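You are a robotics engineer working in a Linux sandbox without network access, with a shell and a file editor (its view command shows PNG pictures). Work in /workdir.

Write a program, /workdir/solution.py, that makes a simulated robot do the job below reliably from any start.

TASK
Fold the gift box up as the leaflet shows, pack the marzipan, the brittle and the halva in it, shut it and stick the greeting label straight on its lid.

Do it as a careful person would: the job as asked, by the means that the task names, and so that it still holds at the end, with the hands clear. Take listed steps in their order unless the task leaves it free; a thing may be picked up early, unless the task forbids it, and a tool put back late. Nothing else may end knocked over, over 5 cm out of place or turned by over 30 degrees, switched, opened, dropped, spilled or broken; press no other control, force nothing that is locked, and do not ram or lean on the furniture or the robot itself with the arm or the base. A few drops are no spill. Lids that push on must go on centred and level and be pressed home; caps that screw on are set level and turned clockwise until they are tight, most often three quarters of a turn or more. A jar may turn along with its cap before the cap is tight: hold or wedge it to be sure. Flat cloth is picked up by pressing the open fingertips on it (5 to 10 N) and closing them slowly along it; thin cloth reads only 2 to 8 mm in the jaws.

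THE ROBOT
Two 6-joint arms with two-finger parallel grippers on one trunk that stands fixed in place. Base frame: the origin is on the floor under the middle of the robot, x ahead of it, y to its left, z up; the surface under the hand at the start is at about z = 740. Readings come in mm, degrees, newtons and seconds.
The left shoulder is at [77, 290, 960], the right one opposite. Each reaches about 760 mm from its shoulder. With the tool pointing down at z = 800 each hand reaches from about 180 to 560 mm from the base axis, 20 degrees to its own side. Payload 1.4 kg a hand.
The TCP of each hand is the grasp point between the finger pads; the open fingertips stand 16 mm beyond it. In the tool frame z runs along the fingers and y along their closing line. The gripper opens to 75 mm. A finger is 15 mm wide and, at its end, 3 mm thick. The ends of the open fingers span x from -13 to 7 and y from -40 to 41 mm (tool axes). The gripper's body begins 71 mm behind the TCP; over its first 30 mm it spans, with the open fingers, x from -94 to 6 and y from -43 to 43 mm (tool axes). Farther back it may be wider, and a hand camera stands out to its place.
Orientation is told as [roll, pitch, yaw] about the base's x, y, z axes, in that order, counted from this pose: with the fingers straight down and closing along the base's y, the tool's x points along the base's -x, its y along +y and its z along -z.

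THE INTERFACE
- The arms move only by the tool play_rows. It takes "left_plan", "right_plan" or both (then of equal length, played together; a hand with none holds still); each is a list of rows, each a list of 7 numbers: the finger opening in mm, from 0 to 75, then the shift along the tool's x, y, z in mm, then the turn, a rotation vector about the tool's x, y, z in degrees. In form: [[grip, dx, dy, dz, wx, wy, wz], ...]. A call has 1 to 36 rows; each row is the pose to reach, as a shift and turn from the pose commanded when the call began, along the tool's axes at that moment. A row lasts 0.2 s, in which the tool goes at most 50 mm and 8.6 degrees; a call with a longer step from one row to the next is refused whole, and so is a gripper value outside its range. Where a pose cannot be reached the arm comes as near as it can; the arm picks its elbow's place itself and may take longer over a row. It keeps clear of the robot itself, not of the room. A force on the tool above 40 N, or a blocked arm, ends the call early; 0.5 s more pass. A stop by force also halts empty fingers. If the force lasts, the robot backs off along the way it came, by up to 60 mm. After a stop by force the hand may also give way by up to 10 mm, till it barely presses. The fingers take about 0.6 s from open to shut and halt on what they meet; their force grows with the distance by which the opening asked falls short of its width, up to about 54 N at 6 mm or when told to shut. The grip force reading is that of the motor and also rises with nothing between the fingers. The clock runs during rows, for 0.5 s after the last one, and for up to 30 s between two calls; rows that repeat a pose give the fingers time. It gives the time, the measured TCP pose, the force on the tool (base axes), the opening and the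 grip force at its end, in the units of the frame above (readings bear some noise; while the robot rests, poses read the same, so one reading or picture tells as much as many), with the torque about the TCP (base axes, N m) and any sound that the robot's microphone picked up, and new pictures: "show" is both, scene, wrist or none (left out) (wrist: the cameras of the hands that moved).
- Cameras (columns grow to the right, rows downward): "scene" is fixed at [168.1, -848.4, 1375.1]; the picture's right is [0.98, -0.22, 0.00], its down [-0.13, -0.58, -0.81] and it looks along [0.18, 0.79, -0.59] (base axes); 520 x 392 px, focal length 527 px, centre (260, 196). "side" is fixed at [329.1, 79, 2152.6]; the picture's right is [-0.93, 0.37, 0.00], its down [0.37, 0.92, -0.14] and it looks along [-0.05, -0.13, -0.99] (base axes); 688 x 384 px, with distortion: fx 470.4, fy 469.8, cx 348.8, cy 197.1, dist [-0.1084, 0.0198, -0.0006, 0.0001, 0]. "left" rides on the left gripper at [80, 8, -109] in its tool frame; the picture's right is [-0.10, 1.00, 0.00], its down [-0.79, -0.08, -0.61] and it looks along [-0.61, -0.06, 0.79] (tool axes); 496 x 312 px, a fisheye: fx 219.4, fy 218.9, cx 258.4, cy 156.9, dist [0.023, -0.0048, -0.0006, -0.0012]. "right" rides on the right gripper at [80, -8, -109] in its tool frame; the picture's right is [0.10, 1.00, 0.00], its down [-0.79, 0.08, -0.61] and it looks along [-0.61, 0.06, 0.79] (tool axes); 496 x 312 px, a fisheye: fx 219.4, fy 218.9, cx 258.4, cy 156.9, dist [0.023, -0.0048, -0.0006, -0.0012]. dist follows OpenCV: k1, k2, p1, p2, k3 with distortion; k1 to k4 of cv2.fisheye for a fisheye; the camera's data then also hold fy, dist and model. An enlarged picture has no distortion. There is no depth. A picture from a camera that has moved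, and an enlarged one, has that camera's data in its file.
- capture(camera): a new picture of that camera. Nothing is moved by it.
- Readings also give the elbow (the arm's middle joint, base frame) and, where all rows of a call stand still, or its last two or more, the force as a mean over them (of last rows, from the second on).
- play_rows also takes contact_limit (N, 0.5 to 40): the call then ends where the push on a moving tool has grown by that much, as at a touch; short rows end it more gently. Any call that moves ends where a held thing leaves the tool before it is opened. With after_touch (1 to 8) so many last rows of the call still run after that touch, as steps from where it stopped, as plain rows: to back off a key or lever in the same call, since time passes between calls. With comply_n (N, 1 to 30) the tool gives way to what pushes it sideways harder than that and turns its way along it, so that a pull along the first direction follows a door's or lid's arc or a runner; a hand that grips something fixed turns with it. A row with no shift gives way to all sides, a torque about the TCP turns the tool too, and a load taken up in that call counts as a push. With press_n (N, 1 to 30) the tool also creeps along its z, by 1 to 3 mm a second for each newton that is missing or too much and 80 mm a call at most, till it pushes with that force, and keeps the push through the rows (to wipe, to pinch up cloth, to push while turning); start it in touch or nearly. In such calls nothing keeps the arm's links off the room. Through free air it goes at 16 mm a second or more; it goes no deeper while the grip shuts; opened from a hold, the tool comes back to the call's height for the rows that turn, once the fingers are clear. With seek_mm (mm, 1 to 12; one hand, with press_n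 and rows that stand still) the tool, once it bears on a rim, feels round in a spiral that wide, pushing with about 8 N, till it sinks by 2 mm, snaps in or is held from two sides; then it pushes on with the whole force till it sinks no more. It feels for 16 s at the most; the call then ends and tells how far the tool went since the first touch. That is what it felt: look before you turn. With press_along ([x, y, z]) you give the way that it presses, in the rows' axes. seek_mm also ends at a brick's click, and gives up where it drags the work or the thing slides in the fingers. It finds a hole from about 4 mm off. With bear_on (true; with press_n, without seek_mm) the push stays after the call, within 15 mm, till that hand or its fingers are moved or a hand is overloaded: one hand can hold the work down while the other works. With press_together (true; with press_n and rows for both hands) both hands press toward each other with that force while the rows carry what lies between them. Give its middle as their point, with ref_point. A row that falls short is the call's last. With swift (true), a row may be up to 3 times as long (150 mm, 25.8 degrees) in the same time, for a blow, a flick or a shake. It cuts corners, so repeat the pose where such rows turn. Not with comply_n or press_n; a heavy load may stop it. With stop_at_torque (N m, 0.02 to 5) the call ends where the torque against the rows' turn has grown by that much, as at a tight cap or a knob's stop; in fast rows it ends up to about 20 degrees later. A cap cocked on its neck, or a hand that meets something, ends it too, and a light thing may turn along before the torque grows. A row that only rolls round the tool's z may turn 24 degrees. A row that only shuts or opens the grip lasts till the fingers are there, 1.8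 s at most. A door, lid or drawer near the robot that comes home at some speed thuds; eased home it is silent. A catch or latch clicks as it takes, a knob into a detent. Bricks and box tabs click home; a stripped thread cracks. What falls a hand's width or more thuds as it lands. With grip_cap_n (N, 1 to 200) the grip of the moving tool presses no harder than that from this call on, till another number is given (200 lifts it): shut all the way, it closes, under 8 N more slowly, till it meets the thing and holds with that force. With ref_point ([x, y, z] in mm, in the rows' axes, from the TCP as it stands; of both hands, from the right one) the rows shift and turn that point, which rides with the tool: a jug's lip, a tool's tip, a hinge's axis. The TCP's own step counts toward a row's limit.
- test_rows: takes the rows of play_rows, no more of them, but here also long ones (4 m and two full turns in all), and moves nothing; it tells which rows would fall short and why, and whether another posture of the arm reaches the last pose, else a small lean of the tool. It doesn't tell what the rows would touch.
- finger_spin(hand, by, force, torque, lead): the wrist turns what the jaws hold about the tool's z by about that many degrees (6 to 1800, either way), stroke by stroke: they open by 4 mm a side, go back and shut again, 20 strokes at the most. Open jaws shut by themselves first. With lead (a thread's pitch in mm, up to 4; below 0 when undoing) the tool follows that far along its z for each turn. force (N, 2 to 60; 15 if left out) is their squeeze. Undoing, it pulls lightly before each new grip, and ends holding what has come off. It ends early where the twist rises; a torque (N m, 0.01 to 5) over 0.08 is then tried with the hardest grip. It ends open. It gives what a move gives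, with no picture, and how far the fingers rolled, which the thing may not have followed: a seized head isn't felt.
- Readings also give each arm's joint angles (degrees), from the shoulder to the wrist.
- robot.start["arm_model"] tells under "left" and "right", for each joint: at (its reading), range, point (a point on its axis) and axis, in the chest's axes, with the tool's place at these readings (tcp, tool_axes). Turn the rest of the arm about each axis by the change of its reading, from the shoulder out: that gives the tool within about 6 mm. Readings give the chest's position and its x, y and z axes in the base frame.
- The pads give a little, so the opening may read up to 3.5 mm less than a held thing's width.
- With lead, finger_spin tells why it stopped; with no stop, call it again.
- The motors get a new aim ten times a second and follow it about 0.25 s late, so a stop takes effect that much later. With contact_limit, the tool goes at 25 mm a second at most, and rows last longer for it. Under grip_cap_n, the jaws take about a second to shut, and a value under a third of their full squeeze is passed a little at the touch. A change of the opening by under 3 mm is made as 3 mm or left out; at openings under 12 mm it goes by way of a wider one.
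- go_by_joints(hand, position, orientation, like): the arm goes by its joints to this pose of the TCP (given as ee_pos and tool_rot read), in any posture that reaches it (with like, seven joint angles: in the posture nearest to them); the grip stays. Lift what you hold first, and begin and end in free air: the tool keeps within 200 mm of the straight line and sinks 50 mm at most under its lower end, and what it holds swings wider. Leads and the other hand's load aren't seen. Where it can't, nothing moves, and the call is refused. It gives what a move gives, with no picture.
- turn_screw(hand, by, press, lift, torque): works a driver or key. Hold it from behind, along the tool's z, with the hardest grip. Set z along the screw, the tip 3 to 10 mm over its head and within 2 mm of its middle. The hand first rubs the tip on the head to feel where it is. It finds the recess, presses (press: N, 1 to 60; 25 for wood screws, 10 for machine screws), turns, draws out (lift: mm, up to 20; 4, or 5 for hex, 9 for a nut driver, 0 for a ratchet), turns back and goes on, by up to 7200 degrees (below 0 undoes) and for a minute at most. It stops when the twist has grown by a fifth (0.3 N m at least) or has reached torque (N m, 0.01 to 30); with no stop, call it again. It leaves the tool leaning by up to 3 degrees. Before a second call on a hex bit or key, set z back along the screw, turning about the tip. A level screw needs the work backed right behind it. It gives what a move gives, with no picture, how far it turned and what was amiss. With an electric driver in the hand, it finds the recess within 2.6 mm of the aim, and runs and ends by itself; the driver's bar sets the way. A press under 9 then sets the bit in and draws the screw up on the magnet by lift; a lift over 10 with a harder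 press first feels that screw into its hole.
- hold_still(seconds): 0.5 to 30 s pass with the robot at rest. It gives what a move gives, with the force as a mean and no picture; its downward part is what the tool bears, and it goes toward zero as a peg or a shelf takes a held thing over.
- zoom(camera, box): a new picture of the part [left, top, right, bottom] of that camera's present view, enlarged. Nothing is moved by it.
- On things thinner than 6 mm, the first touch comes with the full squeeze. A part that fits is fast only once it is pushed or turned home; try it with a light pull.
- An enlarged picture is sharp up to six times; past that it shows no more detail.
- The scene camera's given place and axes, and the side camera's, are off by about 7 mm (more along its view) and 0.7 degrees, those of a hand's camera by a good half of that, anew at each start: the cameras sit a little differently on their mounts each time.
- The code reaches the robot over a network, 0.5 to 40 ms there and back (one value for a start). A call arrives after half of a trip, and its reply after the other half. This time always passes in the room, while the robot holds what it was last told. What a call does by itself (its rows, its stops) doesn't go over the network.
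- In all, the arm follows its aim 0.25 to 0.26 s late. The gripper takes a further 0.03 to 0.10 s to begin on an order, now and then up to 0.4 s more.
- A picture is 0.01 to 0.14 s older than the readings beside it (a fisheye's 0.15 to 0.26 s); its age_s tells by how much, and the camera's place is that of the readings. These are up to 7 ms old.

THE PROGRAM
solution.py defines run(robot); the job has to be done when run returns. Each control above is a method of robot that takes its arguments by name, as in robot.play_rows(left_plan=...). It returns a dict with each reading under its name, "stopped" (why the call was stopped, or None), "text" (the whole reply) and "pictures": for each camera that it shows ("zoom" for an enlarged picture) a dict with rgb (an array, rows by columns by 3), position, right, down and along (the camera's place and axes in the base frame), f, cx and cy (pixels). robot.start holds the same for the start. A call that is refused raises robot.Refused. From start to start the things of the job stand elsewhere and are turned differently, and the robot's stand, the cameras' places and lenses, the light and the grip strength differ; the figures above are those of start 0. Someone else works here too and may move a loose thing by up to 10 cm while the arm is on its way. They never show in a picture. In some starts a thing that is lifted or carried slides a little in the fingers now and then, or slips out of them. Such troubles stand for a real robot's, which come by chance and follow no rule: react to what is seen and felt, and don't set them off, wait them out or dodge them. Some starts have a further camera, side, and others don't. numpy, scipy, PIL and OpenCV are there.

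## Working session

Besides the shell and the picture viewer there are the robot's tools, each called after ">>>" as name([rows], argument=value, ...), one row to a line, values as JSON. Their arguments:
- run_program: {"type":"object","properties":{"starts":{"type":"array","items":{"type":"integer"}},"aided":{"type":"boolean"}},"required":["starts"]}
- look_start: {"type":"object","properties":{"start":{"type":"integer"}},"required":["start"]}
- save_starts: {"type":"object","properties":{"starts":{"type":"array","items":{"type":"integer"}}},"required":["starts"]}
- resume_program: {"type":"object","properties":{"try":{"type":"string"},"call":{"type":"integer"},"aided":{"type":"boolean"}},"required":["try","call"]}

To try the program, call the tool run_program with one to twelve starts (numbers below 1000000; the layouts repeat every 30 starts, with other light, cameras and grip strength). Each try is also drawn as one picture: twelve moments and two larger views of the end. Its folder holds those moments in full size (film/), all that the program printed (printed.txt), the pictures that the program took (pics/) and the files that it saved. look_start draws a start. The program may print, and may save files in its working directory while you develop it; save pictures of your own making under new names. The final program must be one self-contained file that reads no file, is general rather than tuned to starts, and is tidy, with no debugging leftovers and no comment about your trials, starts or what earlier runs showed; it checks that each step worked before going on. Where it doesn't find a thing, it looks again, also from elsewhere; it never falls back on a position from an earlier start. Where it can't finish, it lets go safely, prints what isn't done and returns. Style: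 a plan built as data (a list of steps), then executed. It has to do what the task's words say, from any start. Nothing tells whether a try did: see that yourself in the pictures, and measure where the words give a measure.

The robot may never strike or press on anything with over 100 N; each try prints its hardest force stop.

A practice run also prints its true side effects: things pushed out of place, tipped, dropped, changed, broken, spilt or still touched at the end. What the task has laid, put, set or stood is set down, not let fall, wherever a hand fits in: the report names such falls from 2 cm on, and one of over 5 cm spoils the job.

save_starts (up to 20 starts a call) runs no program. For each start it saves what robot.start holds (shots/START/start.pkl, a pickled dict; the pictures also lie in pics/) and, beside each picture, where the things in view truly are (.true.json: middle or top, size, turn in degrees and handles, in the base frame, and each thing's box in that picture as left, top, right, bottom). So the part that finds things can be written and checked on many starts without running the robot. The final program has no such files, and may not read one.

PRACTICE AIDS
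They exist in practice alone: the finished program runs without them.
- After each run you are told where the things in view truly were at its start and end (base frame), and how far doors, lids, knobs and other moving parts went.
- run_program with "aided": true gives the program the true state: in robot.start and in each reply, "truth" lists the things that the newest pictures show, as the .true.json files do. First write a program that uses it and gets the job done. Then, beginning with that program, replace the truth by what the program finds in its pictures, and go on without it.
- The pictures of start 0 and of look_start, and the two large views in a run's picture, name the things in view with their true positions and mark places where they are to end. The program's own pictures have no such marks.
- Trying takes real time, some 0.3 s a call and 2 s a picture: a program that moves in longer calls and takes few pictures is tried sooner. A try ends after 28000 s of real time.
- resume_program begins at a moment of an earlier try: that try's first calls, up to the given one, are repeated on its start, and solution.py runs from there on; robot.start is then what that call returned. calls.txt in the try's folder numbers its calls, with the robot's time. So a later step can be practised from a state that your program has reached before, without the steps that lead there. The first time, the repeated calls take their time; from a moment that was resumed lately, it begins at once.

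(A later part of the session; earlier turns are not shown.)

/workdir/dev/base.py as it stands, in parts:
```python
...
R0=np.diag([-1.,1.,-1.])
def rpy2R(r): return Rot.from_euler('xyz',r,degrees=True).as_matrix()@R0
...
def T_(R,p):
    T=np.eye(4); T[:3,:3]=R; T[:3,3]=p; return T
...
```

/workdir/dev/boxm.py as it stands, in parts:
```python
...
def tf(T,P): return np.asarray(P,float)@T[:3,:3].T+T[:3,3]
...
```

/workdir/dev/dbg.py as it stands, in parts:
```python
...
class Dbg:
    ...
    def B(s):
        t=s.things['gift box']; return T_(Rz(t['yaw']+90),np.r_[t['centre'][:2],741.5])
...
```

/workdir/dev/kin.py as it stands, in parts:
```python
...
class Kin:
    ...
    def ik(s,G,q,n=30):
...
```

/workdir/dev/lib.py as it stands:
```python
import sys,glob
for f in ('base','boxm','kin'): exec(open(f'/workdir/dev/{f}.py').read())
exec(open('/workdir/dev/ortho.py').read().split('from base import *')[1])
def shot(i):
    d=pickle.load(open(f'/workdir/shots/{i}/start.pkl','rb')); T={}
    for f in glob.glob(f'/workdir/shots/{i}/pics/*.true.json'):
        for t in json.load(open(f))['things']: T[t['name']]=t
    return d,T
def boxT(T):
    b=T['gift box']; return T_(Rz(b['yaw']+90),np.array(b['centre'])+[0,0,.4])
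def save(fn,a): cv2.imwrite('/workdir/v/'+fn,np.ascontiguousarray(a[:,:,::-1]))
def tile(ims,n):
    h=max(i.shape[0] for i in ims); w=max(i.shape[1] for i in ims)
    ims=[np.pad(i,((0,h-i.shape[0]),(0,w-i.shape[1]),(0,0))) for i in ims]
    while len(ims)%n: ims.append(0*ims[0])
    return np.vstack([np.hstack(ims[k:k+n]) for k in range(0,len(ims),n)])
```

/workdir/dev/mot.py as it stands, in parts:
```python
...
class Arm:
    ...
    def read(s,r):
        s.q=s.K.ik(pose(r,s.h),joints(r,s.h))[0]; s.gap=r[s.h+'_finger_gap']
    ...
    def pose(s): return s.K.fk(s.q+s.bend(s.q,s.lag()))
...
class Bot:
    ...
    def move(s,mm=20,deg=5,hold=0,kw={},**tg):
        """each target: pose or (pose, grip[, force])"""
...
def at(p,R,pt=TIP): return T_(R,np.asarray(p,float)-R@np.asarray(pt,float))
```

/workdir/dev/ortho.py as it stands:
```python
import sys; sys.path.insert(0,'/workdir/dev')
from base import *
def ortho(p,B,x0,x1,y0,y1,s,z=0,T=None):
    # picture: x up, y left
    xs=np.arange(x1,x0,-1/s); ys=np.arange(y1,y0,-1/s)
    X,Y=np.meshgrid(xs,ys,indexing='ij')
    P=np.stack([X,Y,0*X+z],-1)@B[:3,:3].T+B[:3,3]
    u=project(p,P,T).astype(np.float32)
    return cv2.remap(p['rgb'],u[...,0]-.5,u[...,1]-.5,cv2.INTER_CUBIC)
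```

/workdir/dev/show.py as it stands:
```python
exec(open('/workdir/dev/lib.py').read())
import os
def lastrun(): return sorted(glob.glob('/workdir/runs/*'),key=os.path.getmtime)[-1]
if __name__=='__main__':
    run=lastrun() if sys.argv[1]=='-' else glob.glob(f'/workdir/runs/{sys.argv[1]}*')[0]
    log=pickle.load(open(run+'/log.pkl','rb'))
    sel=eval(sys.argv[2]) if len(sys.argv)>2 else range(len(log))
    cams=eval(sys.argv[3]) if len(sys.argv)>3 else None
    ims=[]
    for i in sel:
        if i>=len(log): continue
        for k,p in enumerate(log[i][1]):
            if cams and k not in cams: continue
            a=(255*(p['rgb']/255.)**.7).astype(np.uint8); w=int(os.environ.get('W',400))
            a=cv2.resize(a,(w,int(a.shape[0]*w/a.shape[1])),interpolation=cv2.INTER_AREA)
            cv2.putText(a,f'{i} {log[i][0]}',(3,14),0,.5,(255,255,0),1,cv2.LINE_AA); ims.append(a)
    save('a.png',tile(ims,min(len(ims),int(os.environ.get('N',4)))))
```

>>> run_program(starts=[28], aided=true)

```text
start 28: the program ran to its end; ended at 31 s after 46 calls; force stops 0; side effects: eid box is still touched; picture: runs/008_start28/film.png
truly, at the start (base frame, mm): gift box middle [329.0, 10.0, 741.0], turned -86.0 degrees; marzipan middle [450.0, 361.0, 757.0], turned -63.0 degrees; gift box inside top [333.0, 10.0, 743.0], turned -86.0 degrees; brittle middle [520.0, 404.0, 756.0], turned -59.0 degrees; halva middle [590.0, 446.0, 757.0], turned -55.0 degrees; greeting label middle [449.0, -299.0, 815.0], turned -61.0 degrees; gift box front wall middle [237.0, 4.0, 741.0], turned to -0.0 degrees (shut 90.0, open 0.0); gift box right front ear middle [246.0, -118.0, 741.0], turned to -0.0 degrees (shut 90.0, open 0.0); gift box right outer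 wall middle [338.0, -120.0, 741.0], turned to 0.0 degrees (shut 90.0, open 0.0); gift box right wall top middle [341.0, -154.0, 741.0], turned to 0.0 degrees (shut 90.0, open 0.0); gift box right inner wall middle [343.0, -189.0, 741.0], turned to 0.0 degrees (shut 90.0, open 0.0); gift box back wall middle [422.0, 16.0, 741.0], turned to -0.0 degrees (shut 90.0, open 0.0); gift box right back ear middle [429.0, -106.0, 741.0], turned to 0.0 degrees (shut 90.0, open 0.0); gift box left front ear middle [229.0, 126.0, 741.0], turned to -0.0 degrees (shut 90.0, open 0.0); gift box left outer wall middle [320.0, 140.0, 741.0], turned to 0.0 degrees (shut 90.0, open 0.0); gift box left wall top middle [318.0, 174.0, 741.0], turned to 0.0 degrees (shut 90.0, open 0.0)
truly, at the end (base frame, mm): gift box middle [329.0, 5.0, 741.0], turned -86.0 degrees; marzipan middle [450.0, 361.0, 757.0], turned -63.0 degrees; gift box inside top [333.0, 5.0, 743.0], turned -86.0 degrees; brittle middle [520.0, 404.0, 756.0], turned -59.0 degrees; halva middle [590.0, 446.0, 757.0], turned -55.0 degrees; greeting label middle [449.0, -299.0, 815.0], turned -61.0 degrees; gift box back wall middle [422.0, 12.0, 741.0], turned to 0.0 degrees (shut 90.0, open 0.0); gift box front wall middle [237.0, -2.0, 742.0], turned to 0.1 degrees (shut 90.0, open 0.0); gift box right outer wall middle [339.0, -124.0, 742.0], turned to 0.0 degrees (shut 90.0, open 0.0); gift box left inner wall middle [314.0, 204.0, 742.0], turned to 0.4 degrees (shut 90.0, open 0.0); gift box left wall top middle [317.0, 169.0, 742.0], turned to 0.4 degrees (shut 90.0, open 0.0); gift box right back ear middle [430.0, -110.0, 742.0], turned to 0.0 degrees (shut 90.0, open 0.0); gift box right front ear middle [247.0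, -124.0, 742.0], turned to 0.0 degrees (shut 90.0, open 0.0); gift box right wall top middle [342.0, -159.0, 742.0], turned to -0.0 degrees (shut 90.0, open 0.0); gift box left outer wall middle [319.0, 135.0, 742.0], turned to 0.1 degrees (shut 90.0, open 0.0); gift box left back ear middle [411.0, 134.0, 742.0], turned to 0.0 degrees (shut 90.0, open 0.0)
truly, parts that move: gift box front wall turns from 90 (shut) to 0 (open) degrees: -0 at the start, -0 to 0.1 on the way, 0.1 at the end; gift box right front ear turns from 90 (shut) to 0 (open) degrees: -0 at the start, -0 to -0 on the way, 0 at the end; gift box right outer wall turns from 90 (shut) to 0 (open) degrees: 0 at the start, 0 to 0 on the way, 0 at the end; gift box right wall top turns from 90 (shut) to 0 (open) degrees: 0 at the start, 0 to 0 on the way, -0 at the end; gift box right inner wall turns from 90 (shut) to 0 (open) degrees: 0 at the start, 0 to 0 on the way, 0 at the end; gift box back wall turns from 90 (shut) to 0 (open) degrees: -0 at the start, -0 to -0 on the way, 0 at the end; gift box right back ear turns from 90 (shut) to 0 (open) degrees: 0 at the start, 0 to 0 on the way, 0 at the end; gift box left front ear turns from 90 (shut) to 0 (open) degrees: -0 at the start, -0 to -0 on the way, 0 at the end
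[-7.9  1.6 -1.1] [ 0.3 -0.5 -0.2]
[ 1.7 -0.6  1.6] [ 0.8 -0.5 -0.2]
#0 hold box [329.0, 10.0, 741.0] 4.0 tilt 0  | l [  0.9 259.4  61.8] e[ 0.9 -0.5  1.8] g30 r [ -4.1 -24.5  -5.5] e[-3.7 -4.8 -7. ] g0
#1 down box [329.0, 10.0, 741.0] 4.0 tilt 0  | l [ -5.3 233.3   8. ] e[-5.3 -0.4 -3.2] g30 r [ -4.  -24.6  -5.5] e[-3.7 -4.9 -7. ] g0
#2 in box [329.0, 10.0, 741.0] 4.0 tilt 0  | l [ -1.9 222.7   7.9] e[-2.1  2.2 -3.3] g30 r [ -3.9 -24.7  -5.5] e[-3.6 -4.9 -7. ] g0
#3 in box [329.0, 10.0, 741.0] 4.0 tilt 0  | l [  0.2 219.2   7.4] e[-0.3  5.9 -3.8] g30 r [ -3.9 -24.8  -5.5] e[-3.5 -5.  -7. ] g0
#4 in box [329.0, 10.0, 741.0] 4.0 tilt 0  | l [  1.1 215.6   7.3] e[ 0.4  9.3 -3.9] g30 r [ -4.1 -25.   -5.4] e[-3.8 -5.2 -6.9] g0
#5 in box [329.0, 6.0, 741.0] 4.0 tilt 0  | l [  0.7 214.9   7.1] e[-0.5 12.5 -4.1] g30 r [ -4.1 -23.7  -5.7] e[-3.8 -8.  -7.2] g0
#6 up box [329.0, 5.0, 741.0] 4.0 tilt 0  | l [  1.3 207.5  15.6] e[ 0.3  9.2 -6. ] g30 r [ -4.2 -23.2  -5.6] e[-4.  -8.4 -7.1] g0
#7 up box [329.0, 5.0, 741.0] 4.0 tilt 0  | l [  0.8 193.4  40.6] e[ 0.4  0.1 -1.1] g30 r [ -4.2 -23.2  -5.6] e[-4.  -8.4 -7.1] g0
#8 up box [329.0, 5.0, 741.0] 4.0 tilt 0  | l [ -0.6 163.6  61.4] e[-1.   0.2 -0.3] g30 r [ -4.2 -23.2  -5.6] e[-4.  -8.4 -7.1] g0
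#9 up box [329.0, 5.0, 741.0] 4.0 tilt 0  | l [ -2.4 124.6  71.5] e[-2.8  1.1 -0.2] g30 r [ -4.2 -23.2  -5.6] e[-4.  -8.4 -7.1] g0
#10 up box [329.0, 5.0, 741.0] 4.0 tilt 0  | l [-1.6 94.4 66. ] e[-2.   0.9 -0.7] g30 r [ -4.2 -23.2  -5.6] e[-4.  -8.4 -7.1] g0
#11 up box [329.0, 5.0, 741.0] 4.0 tilt 0  | l [-0.1 74.6 60.5] e[-0.5  1.2 -1.1] g30 r [ -4.2 -23.2  -5.6] e[-4.  -8.4 -7.1] g0
#12 up box [329.0, 5.0, 741.0] 4.0 tilt 0  | l [ -1.8 122.4  68.6] e[-2.1 -1.1 -3.1] g30 r [ -4.1 -23.3  -5.6] e[-3.9 -8.5 -7.1] g0
#13 up box [329.0, 5.0, 741.0] 4.0 tilt 0  | l [  2.1 195.2 110.8] e[ 1.7  2.  -0.9] g30 r [ -4.1 -23.3  -5.6] e[-3.8 -8.6 -7.1] g0
```

```bash
cd /workdir; cat $(ls -d runs/* | tail -n 1)/printed.txt | head -n 12; python3 dev/show.py - '[1,3,5,7,8,9,10,11,13]'
```

```text
[-7.9  1.6 -1.1] [ 0.3 -0.5 -0.2]
[ 1.7 -0.6  1.6] [ 0.8 -0.5 -0.2]
#0 hold box [329.0, 10.0, 741.0] 4.0 tilt 0  | l [  0.9 259.4  61.8] e[ 0.9 -0.5  1.8] g30 r [ -4.1 -24.5  -5.5] e[-3.7 -4.8 -7. ] g0
#1 down box [329.0, 10.0, 741.0] 4.0 tilt 0  | l [ -5.3 233.3   8. ] e[-5.3 -0.4 -3.2] g30 r [ -4.  -24.6  -5.5] e[-3.7 -4.9 -7. ] g0
#2 in box [329.0, 10.0, 741.0] 4.0 tilt 0  | l [ -1.9 222.7   7.9] e[-2.1  2.2 -3.3] g30 r [ -3.9 -24.7  -5.5] e[-3.6 -4.9 -7. ] g0
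#3 in box [329.0, 10.0, 741.0] 4.0 tilt 0  | l [  0.2 219.2   7.4] e[-0.3  5.9 -3.8] g30 r [ -3.9 -24.8  -5.5] e[-3.5 -5.  -7. ] g0
#4 in box [329.0, 10.0, 741.0] 4.0 tilt 0  | l [  1.1 215.6   7.3] e[ 0.4  9.3 -3.9] g30 r [ -4.1 -25.   -5.4] e[-3.8 -5.2 -6.9] g0
#5 in box [329.0, 6.0, 741.0] 4.0 tilt 0  | l [  0.7 214.9   7.1] e[-0.5 12.5 -4.1] g30 r [ -4.1 -23.7  -5.7] e[-3.8 -8.  -7.2] g0
#6 up box [329.0, 5.0, 741.0] 4.0 tilt 0  | l [  1.3 207.5  15.6] e[ 0.3  9.2 -6. ] g30 r [ -4.2 -23.2  -5.6] e[-4.  -8.4 -7.1] g0
#7 up box [329.0, 5.0, 741.0] 4.0 tilt 0  | l [  0.8 193.4  40.6] e[ 0.4  0.1 -1.1] g30 r [ -4.2 -23.2  -5.6] e[-4.  -8.4 -7.1] g0
#8 up box [329.0, 5.0, 741.0] 4.0 tilt 0  | l [ -0.6 163.6  61.4] e[-1.   0.2 -0.3] g30 r [ -4.2 -23.2  -5.6] e[-4.  -8.4 -7.1] g0
#9 up box [329.0, 5.0, 741.0] 4.0 tilt 0  | l [ -2.4 124.6  71.5] e[-2.8  1.1 -0.2] g30 r [ -4.2 -23.2  -5.6] e[-4.  -8.4 -7.1] g0
```

View /workdir/v/a.png

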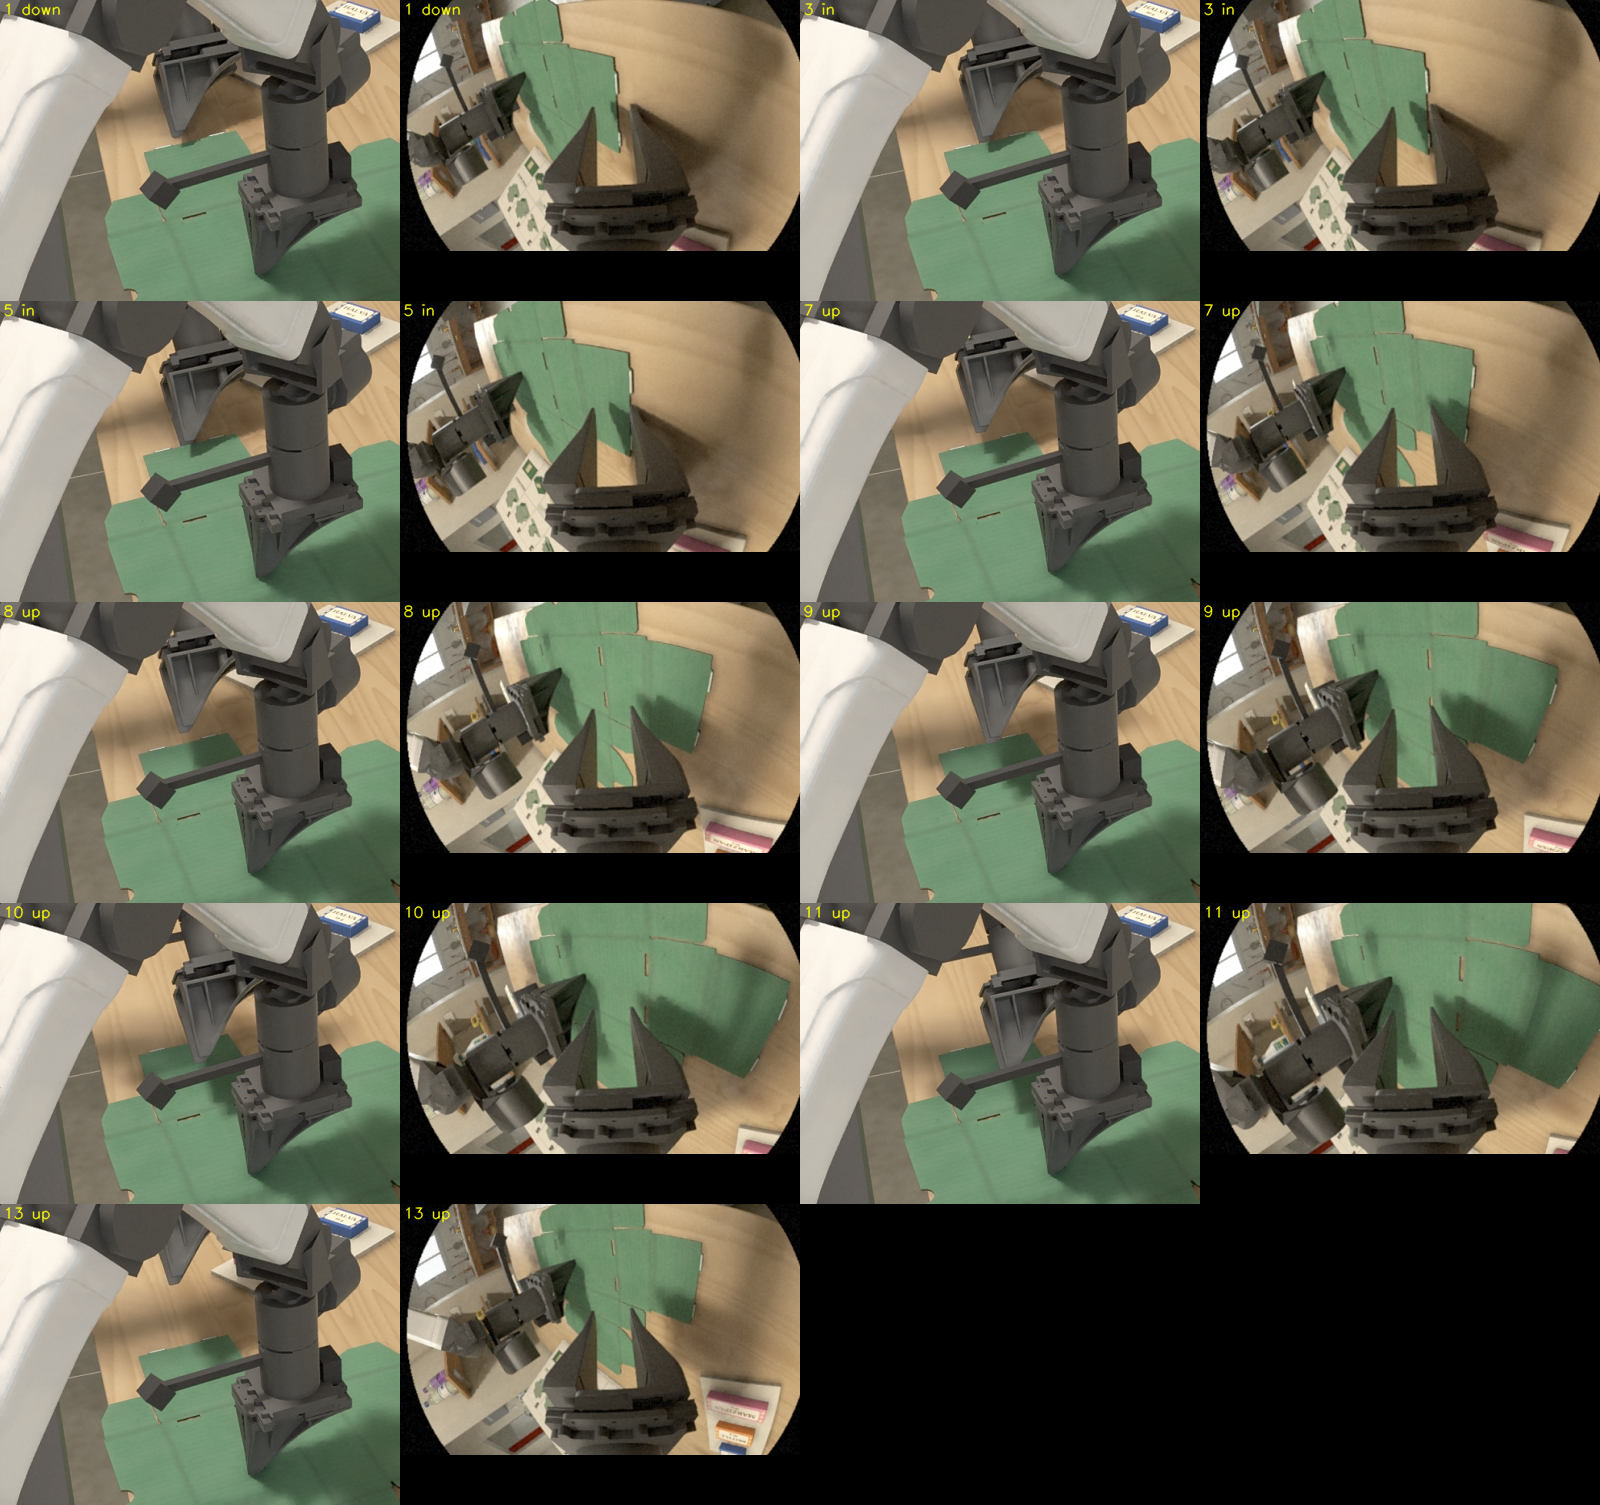

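```bash
cd /workdir; python3 -c "
exec(open('dev/lib.py').read())
ims=[]
for i in range(30):
    d,T=shot(i); B=T_(np.eye(3),[0,0,740])
    a=ortho(d['pictures']['side'],B,0,900,-620,620,.3)
    a=(255*(a/255.)**.7).astype(np.uint8)
    for x in range(0,900,100): cv2.line(a,(180,int((900-x)*.3)),(192,int((900-x)*.3)),(255,0,0))
    cv2.putText(a,str(i),(3,14),0,.5,(255,255,0),1,cv2.LINE_AA)
    ims.append(a)
save('a.png',tile(ims,5))
"
```

```text
(no output)
```

View /workdir/v/a.png

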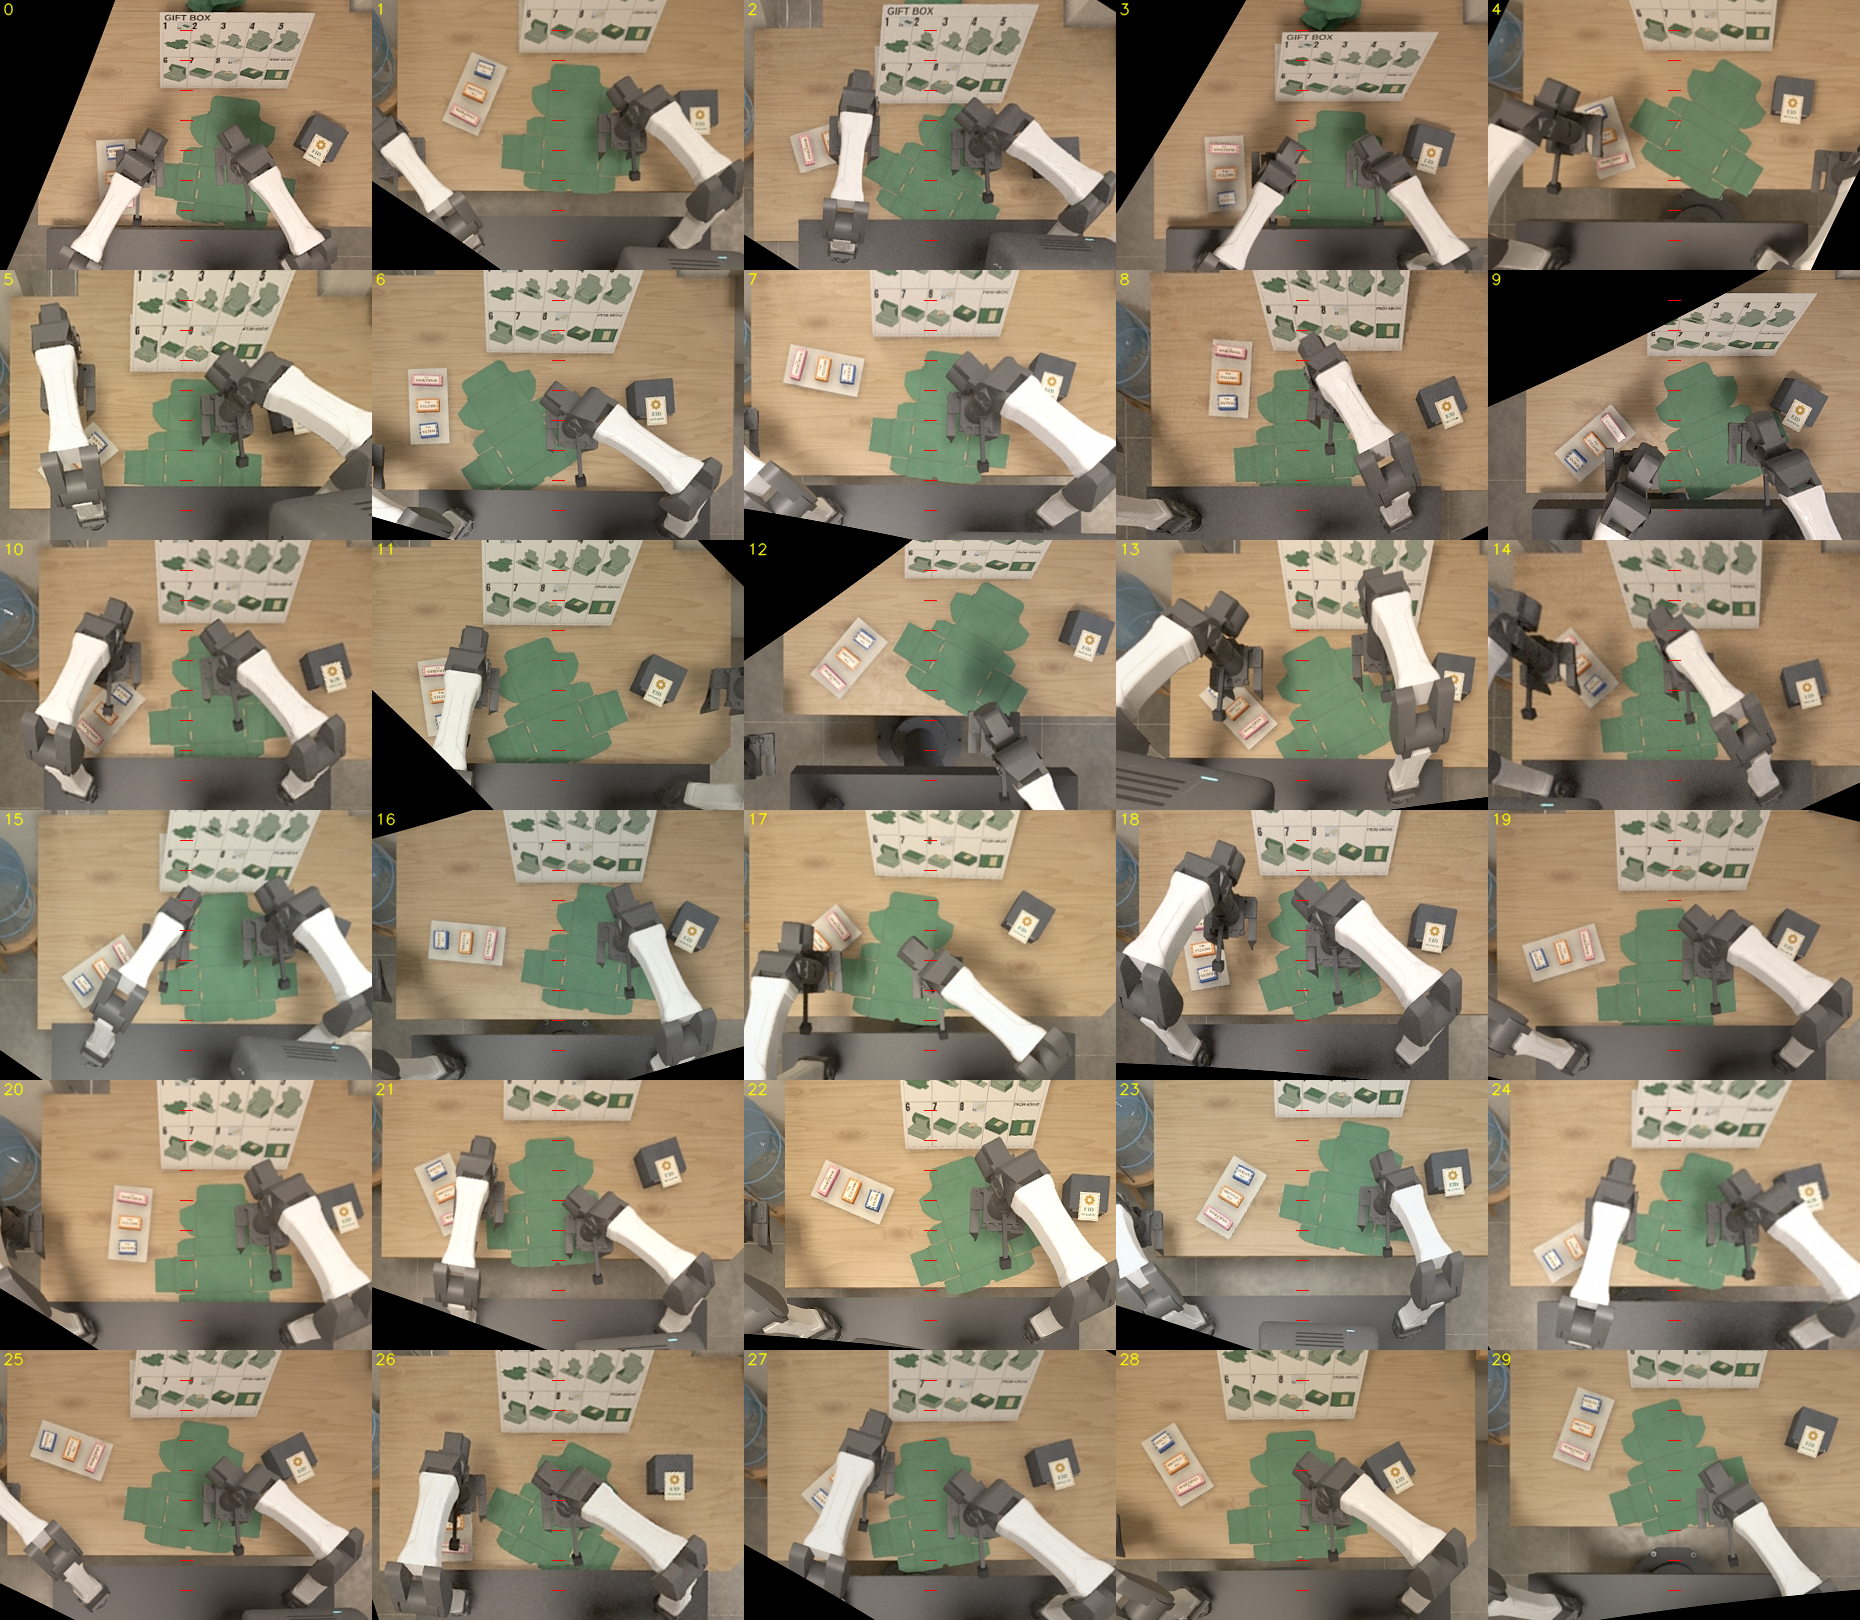

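```bash
cd /workdir; cat > dev/e6.py <<'EOF'
def run(robot):
    b=Bot(robot); d=Dbg(b); B=d.B(); rng=np.random.default_rng(int(B[0,3]))
    cx=np.clip(B[0,3]+50,330,450); cy=B[1,3]*.7
    out=[]
    def rec(r,kind):
        for h,a in b.arm.items():
            if h in r['pictures']: out.append((h,kind,a.q.copy(),a.qc.copy(),a.load.copy(),a.gap,pose(r,h),r['pictures'][h]))
    b.move(mm=40,deg=7,**{h:(T_(R0,[cx-20,cy+s*150,960]),75) for h,s in zip(H,(1,-1))})
    for i in range(14):
        tg={}
        for h,s in zip(H,(1,-1)):
            a=b.arm[h]
            while True:
                T=T_(rpy2R([-s*rng.uniform(-5,45),rng.uniform(-25,20),-s*rng.uniform(-35,75)]),[cx+rng.uniform(-50,60),cy+s*rng.uniform(110,200),rng.uniform(865,950)])
                q,e=a.K.ik(T,a.q)
                if e<.5 and np.all(q>a.K.rng[:,0]+6) and np.all(q<a.K.rng[:,1]-6) and q[2]>25: break
            tg[h]=(T,[75,75,40,0][i%4])
        rec(b.move(mm=35,deg=7,hold=3,kw=dict(show='wrist'),**tg),'view')
    for h,o,s in (('left','right',1),('right','left',-1)):
        b.move(mm=35,deg=7,**{o:T_(R0,[cx-40,cy-s*250,930]),h:(at(tf(B,[30,s*40,60]),R0),0)})
        b.move(mm=10,**{h:at(tf(B,[30,s*40,15]),R0)})
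        for F in (2,8):
            rec(b.move(mm=5,hold=3,kw=dict(show='wrist'),**{h:(at(tf(B,[30,s*40,-8]),R0),0,[0,0,-F])}),'touch')
        b.move(mm=15,**{h:at(tf(B,[30,s*40,120]),R0)})
    pickle.dump((B,robot.start['arm_model'],out),open('cal.pkl','wb'))
EOF
cat dev/base.py dev/boxm.py dev/kin.py dev/mot.py dev/dbg.py dev/e6.py > solution.py
```

```text
(no output)
```

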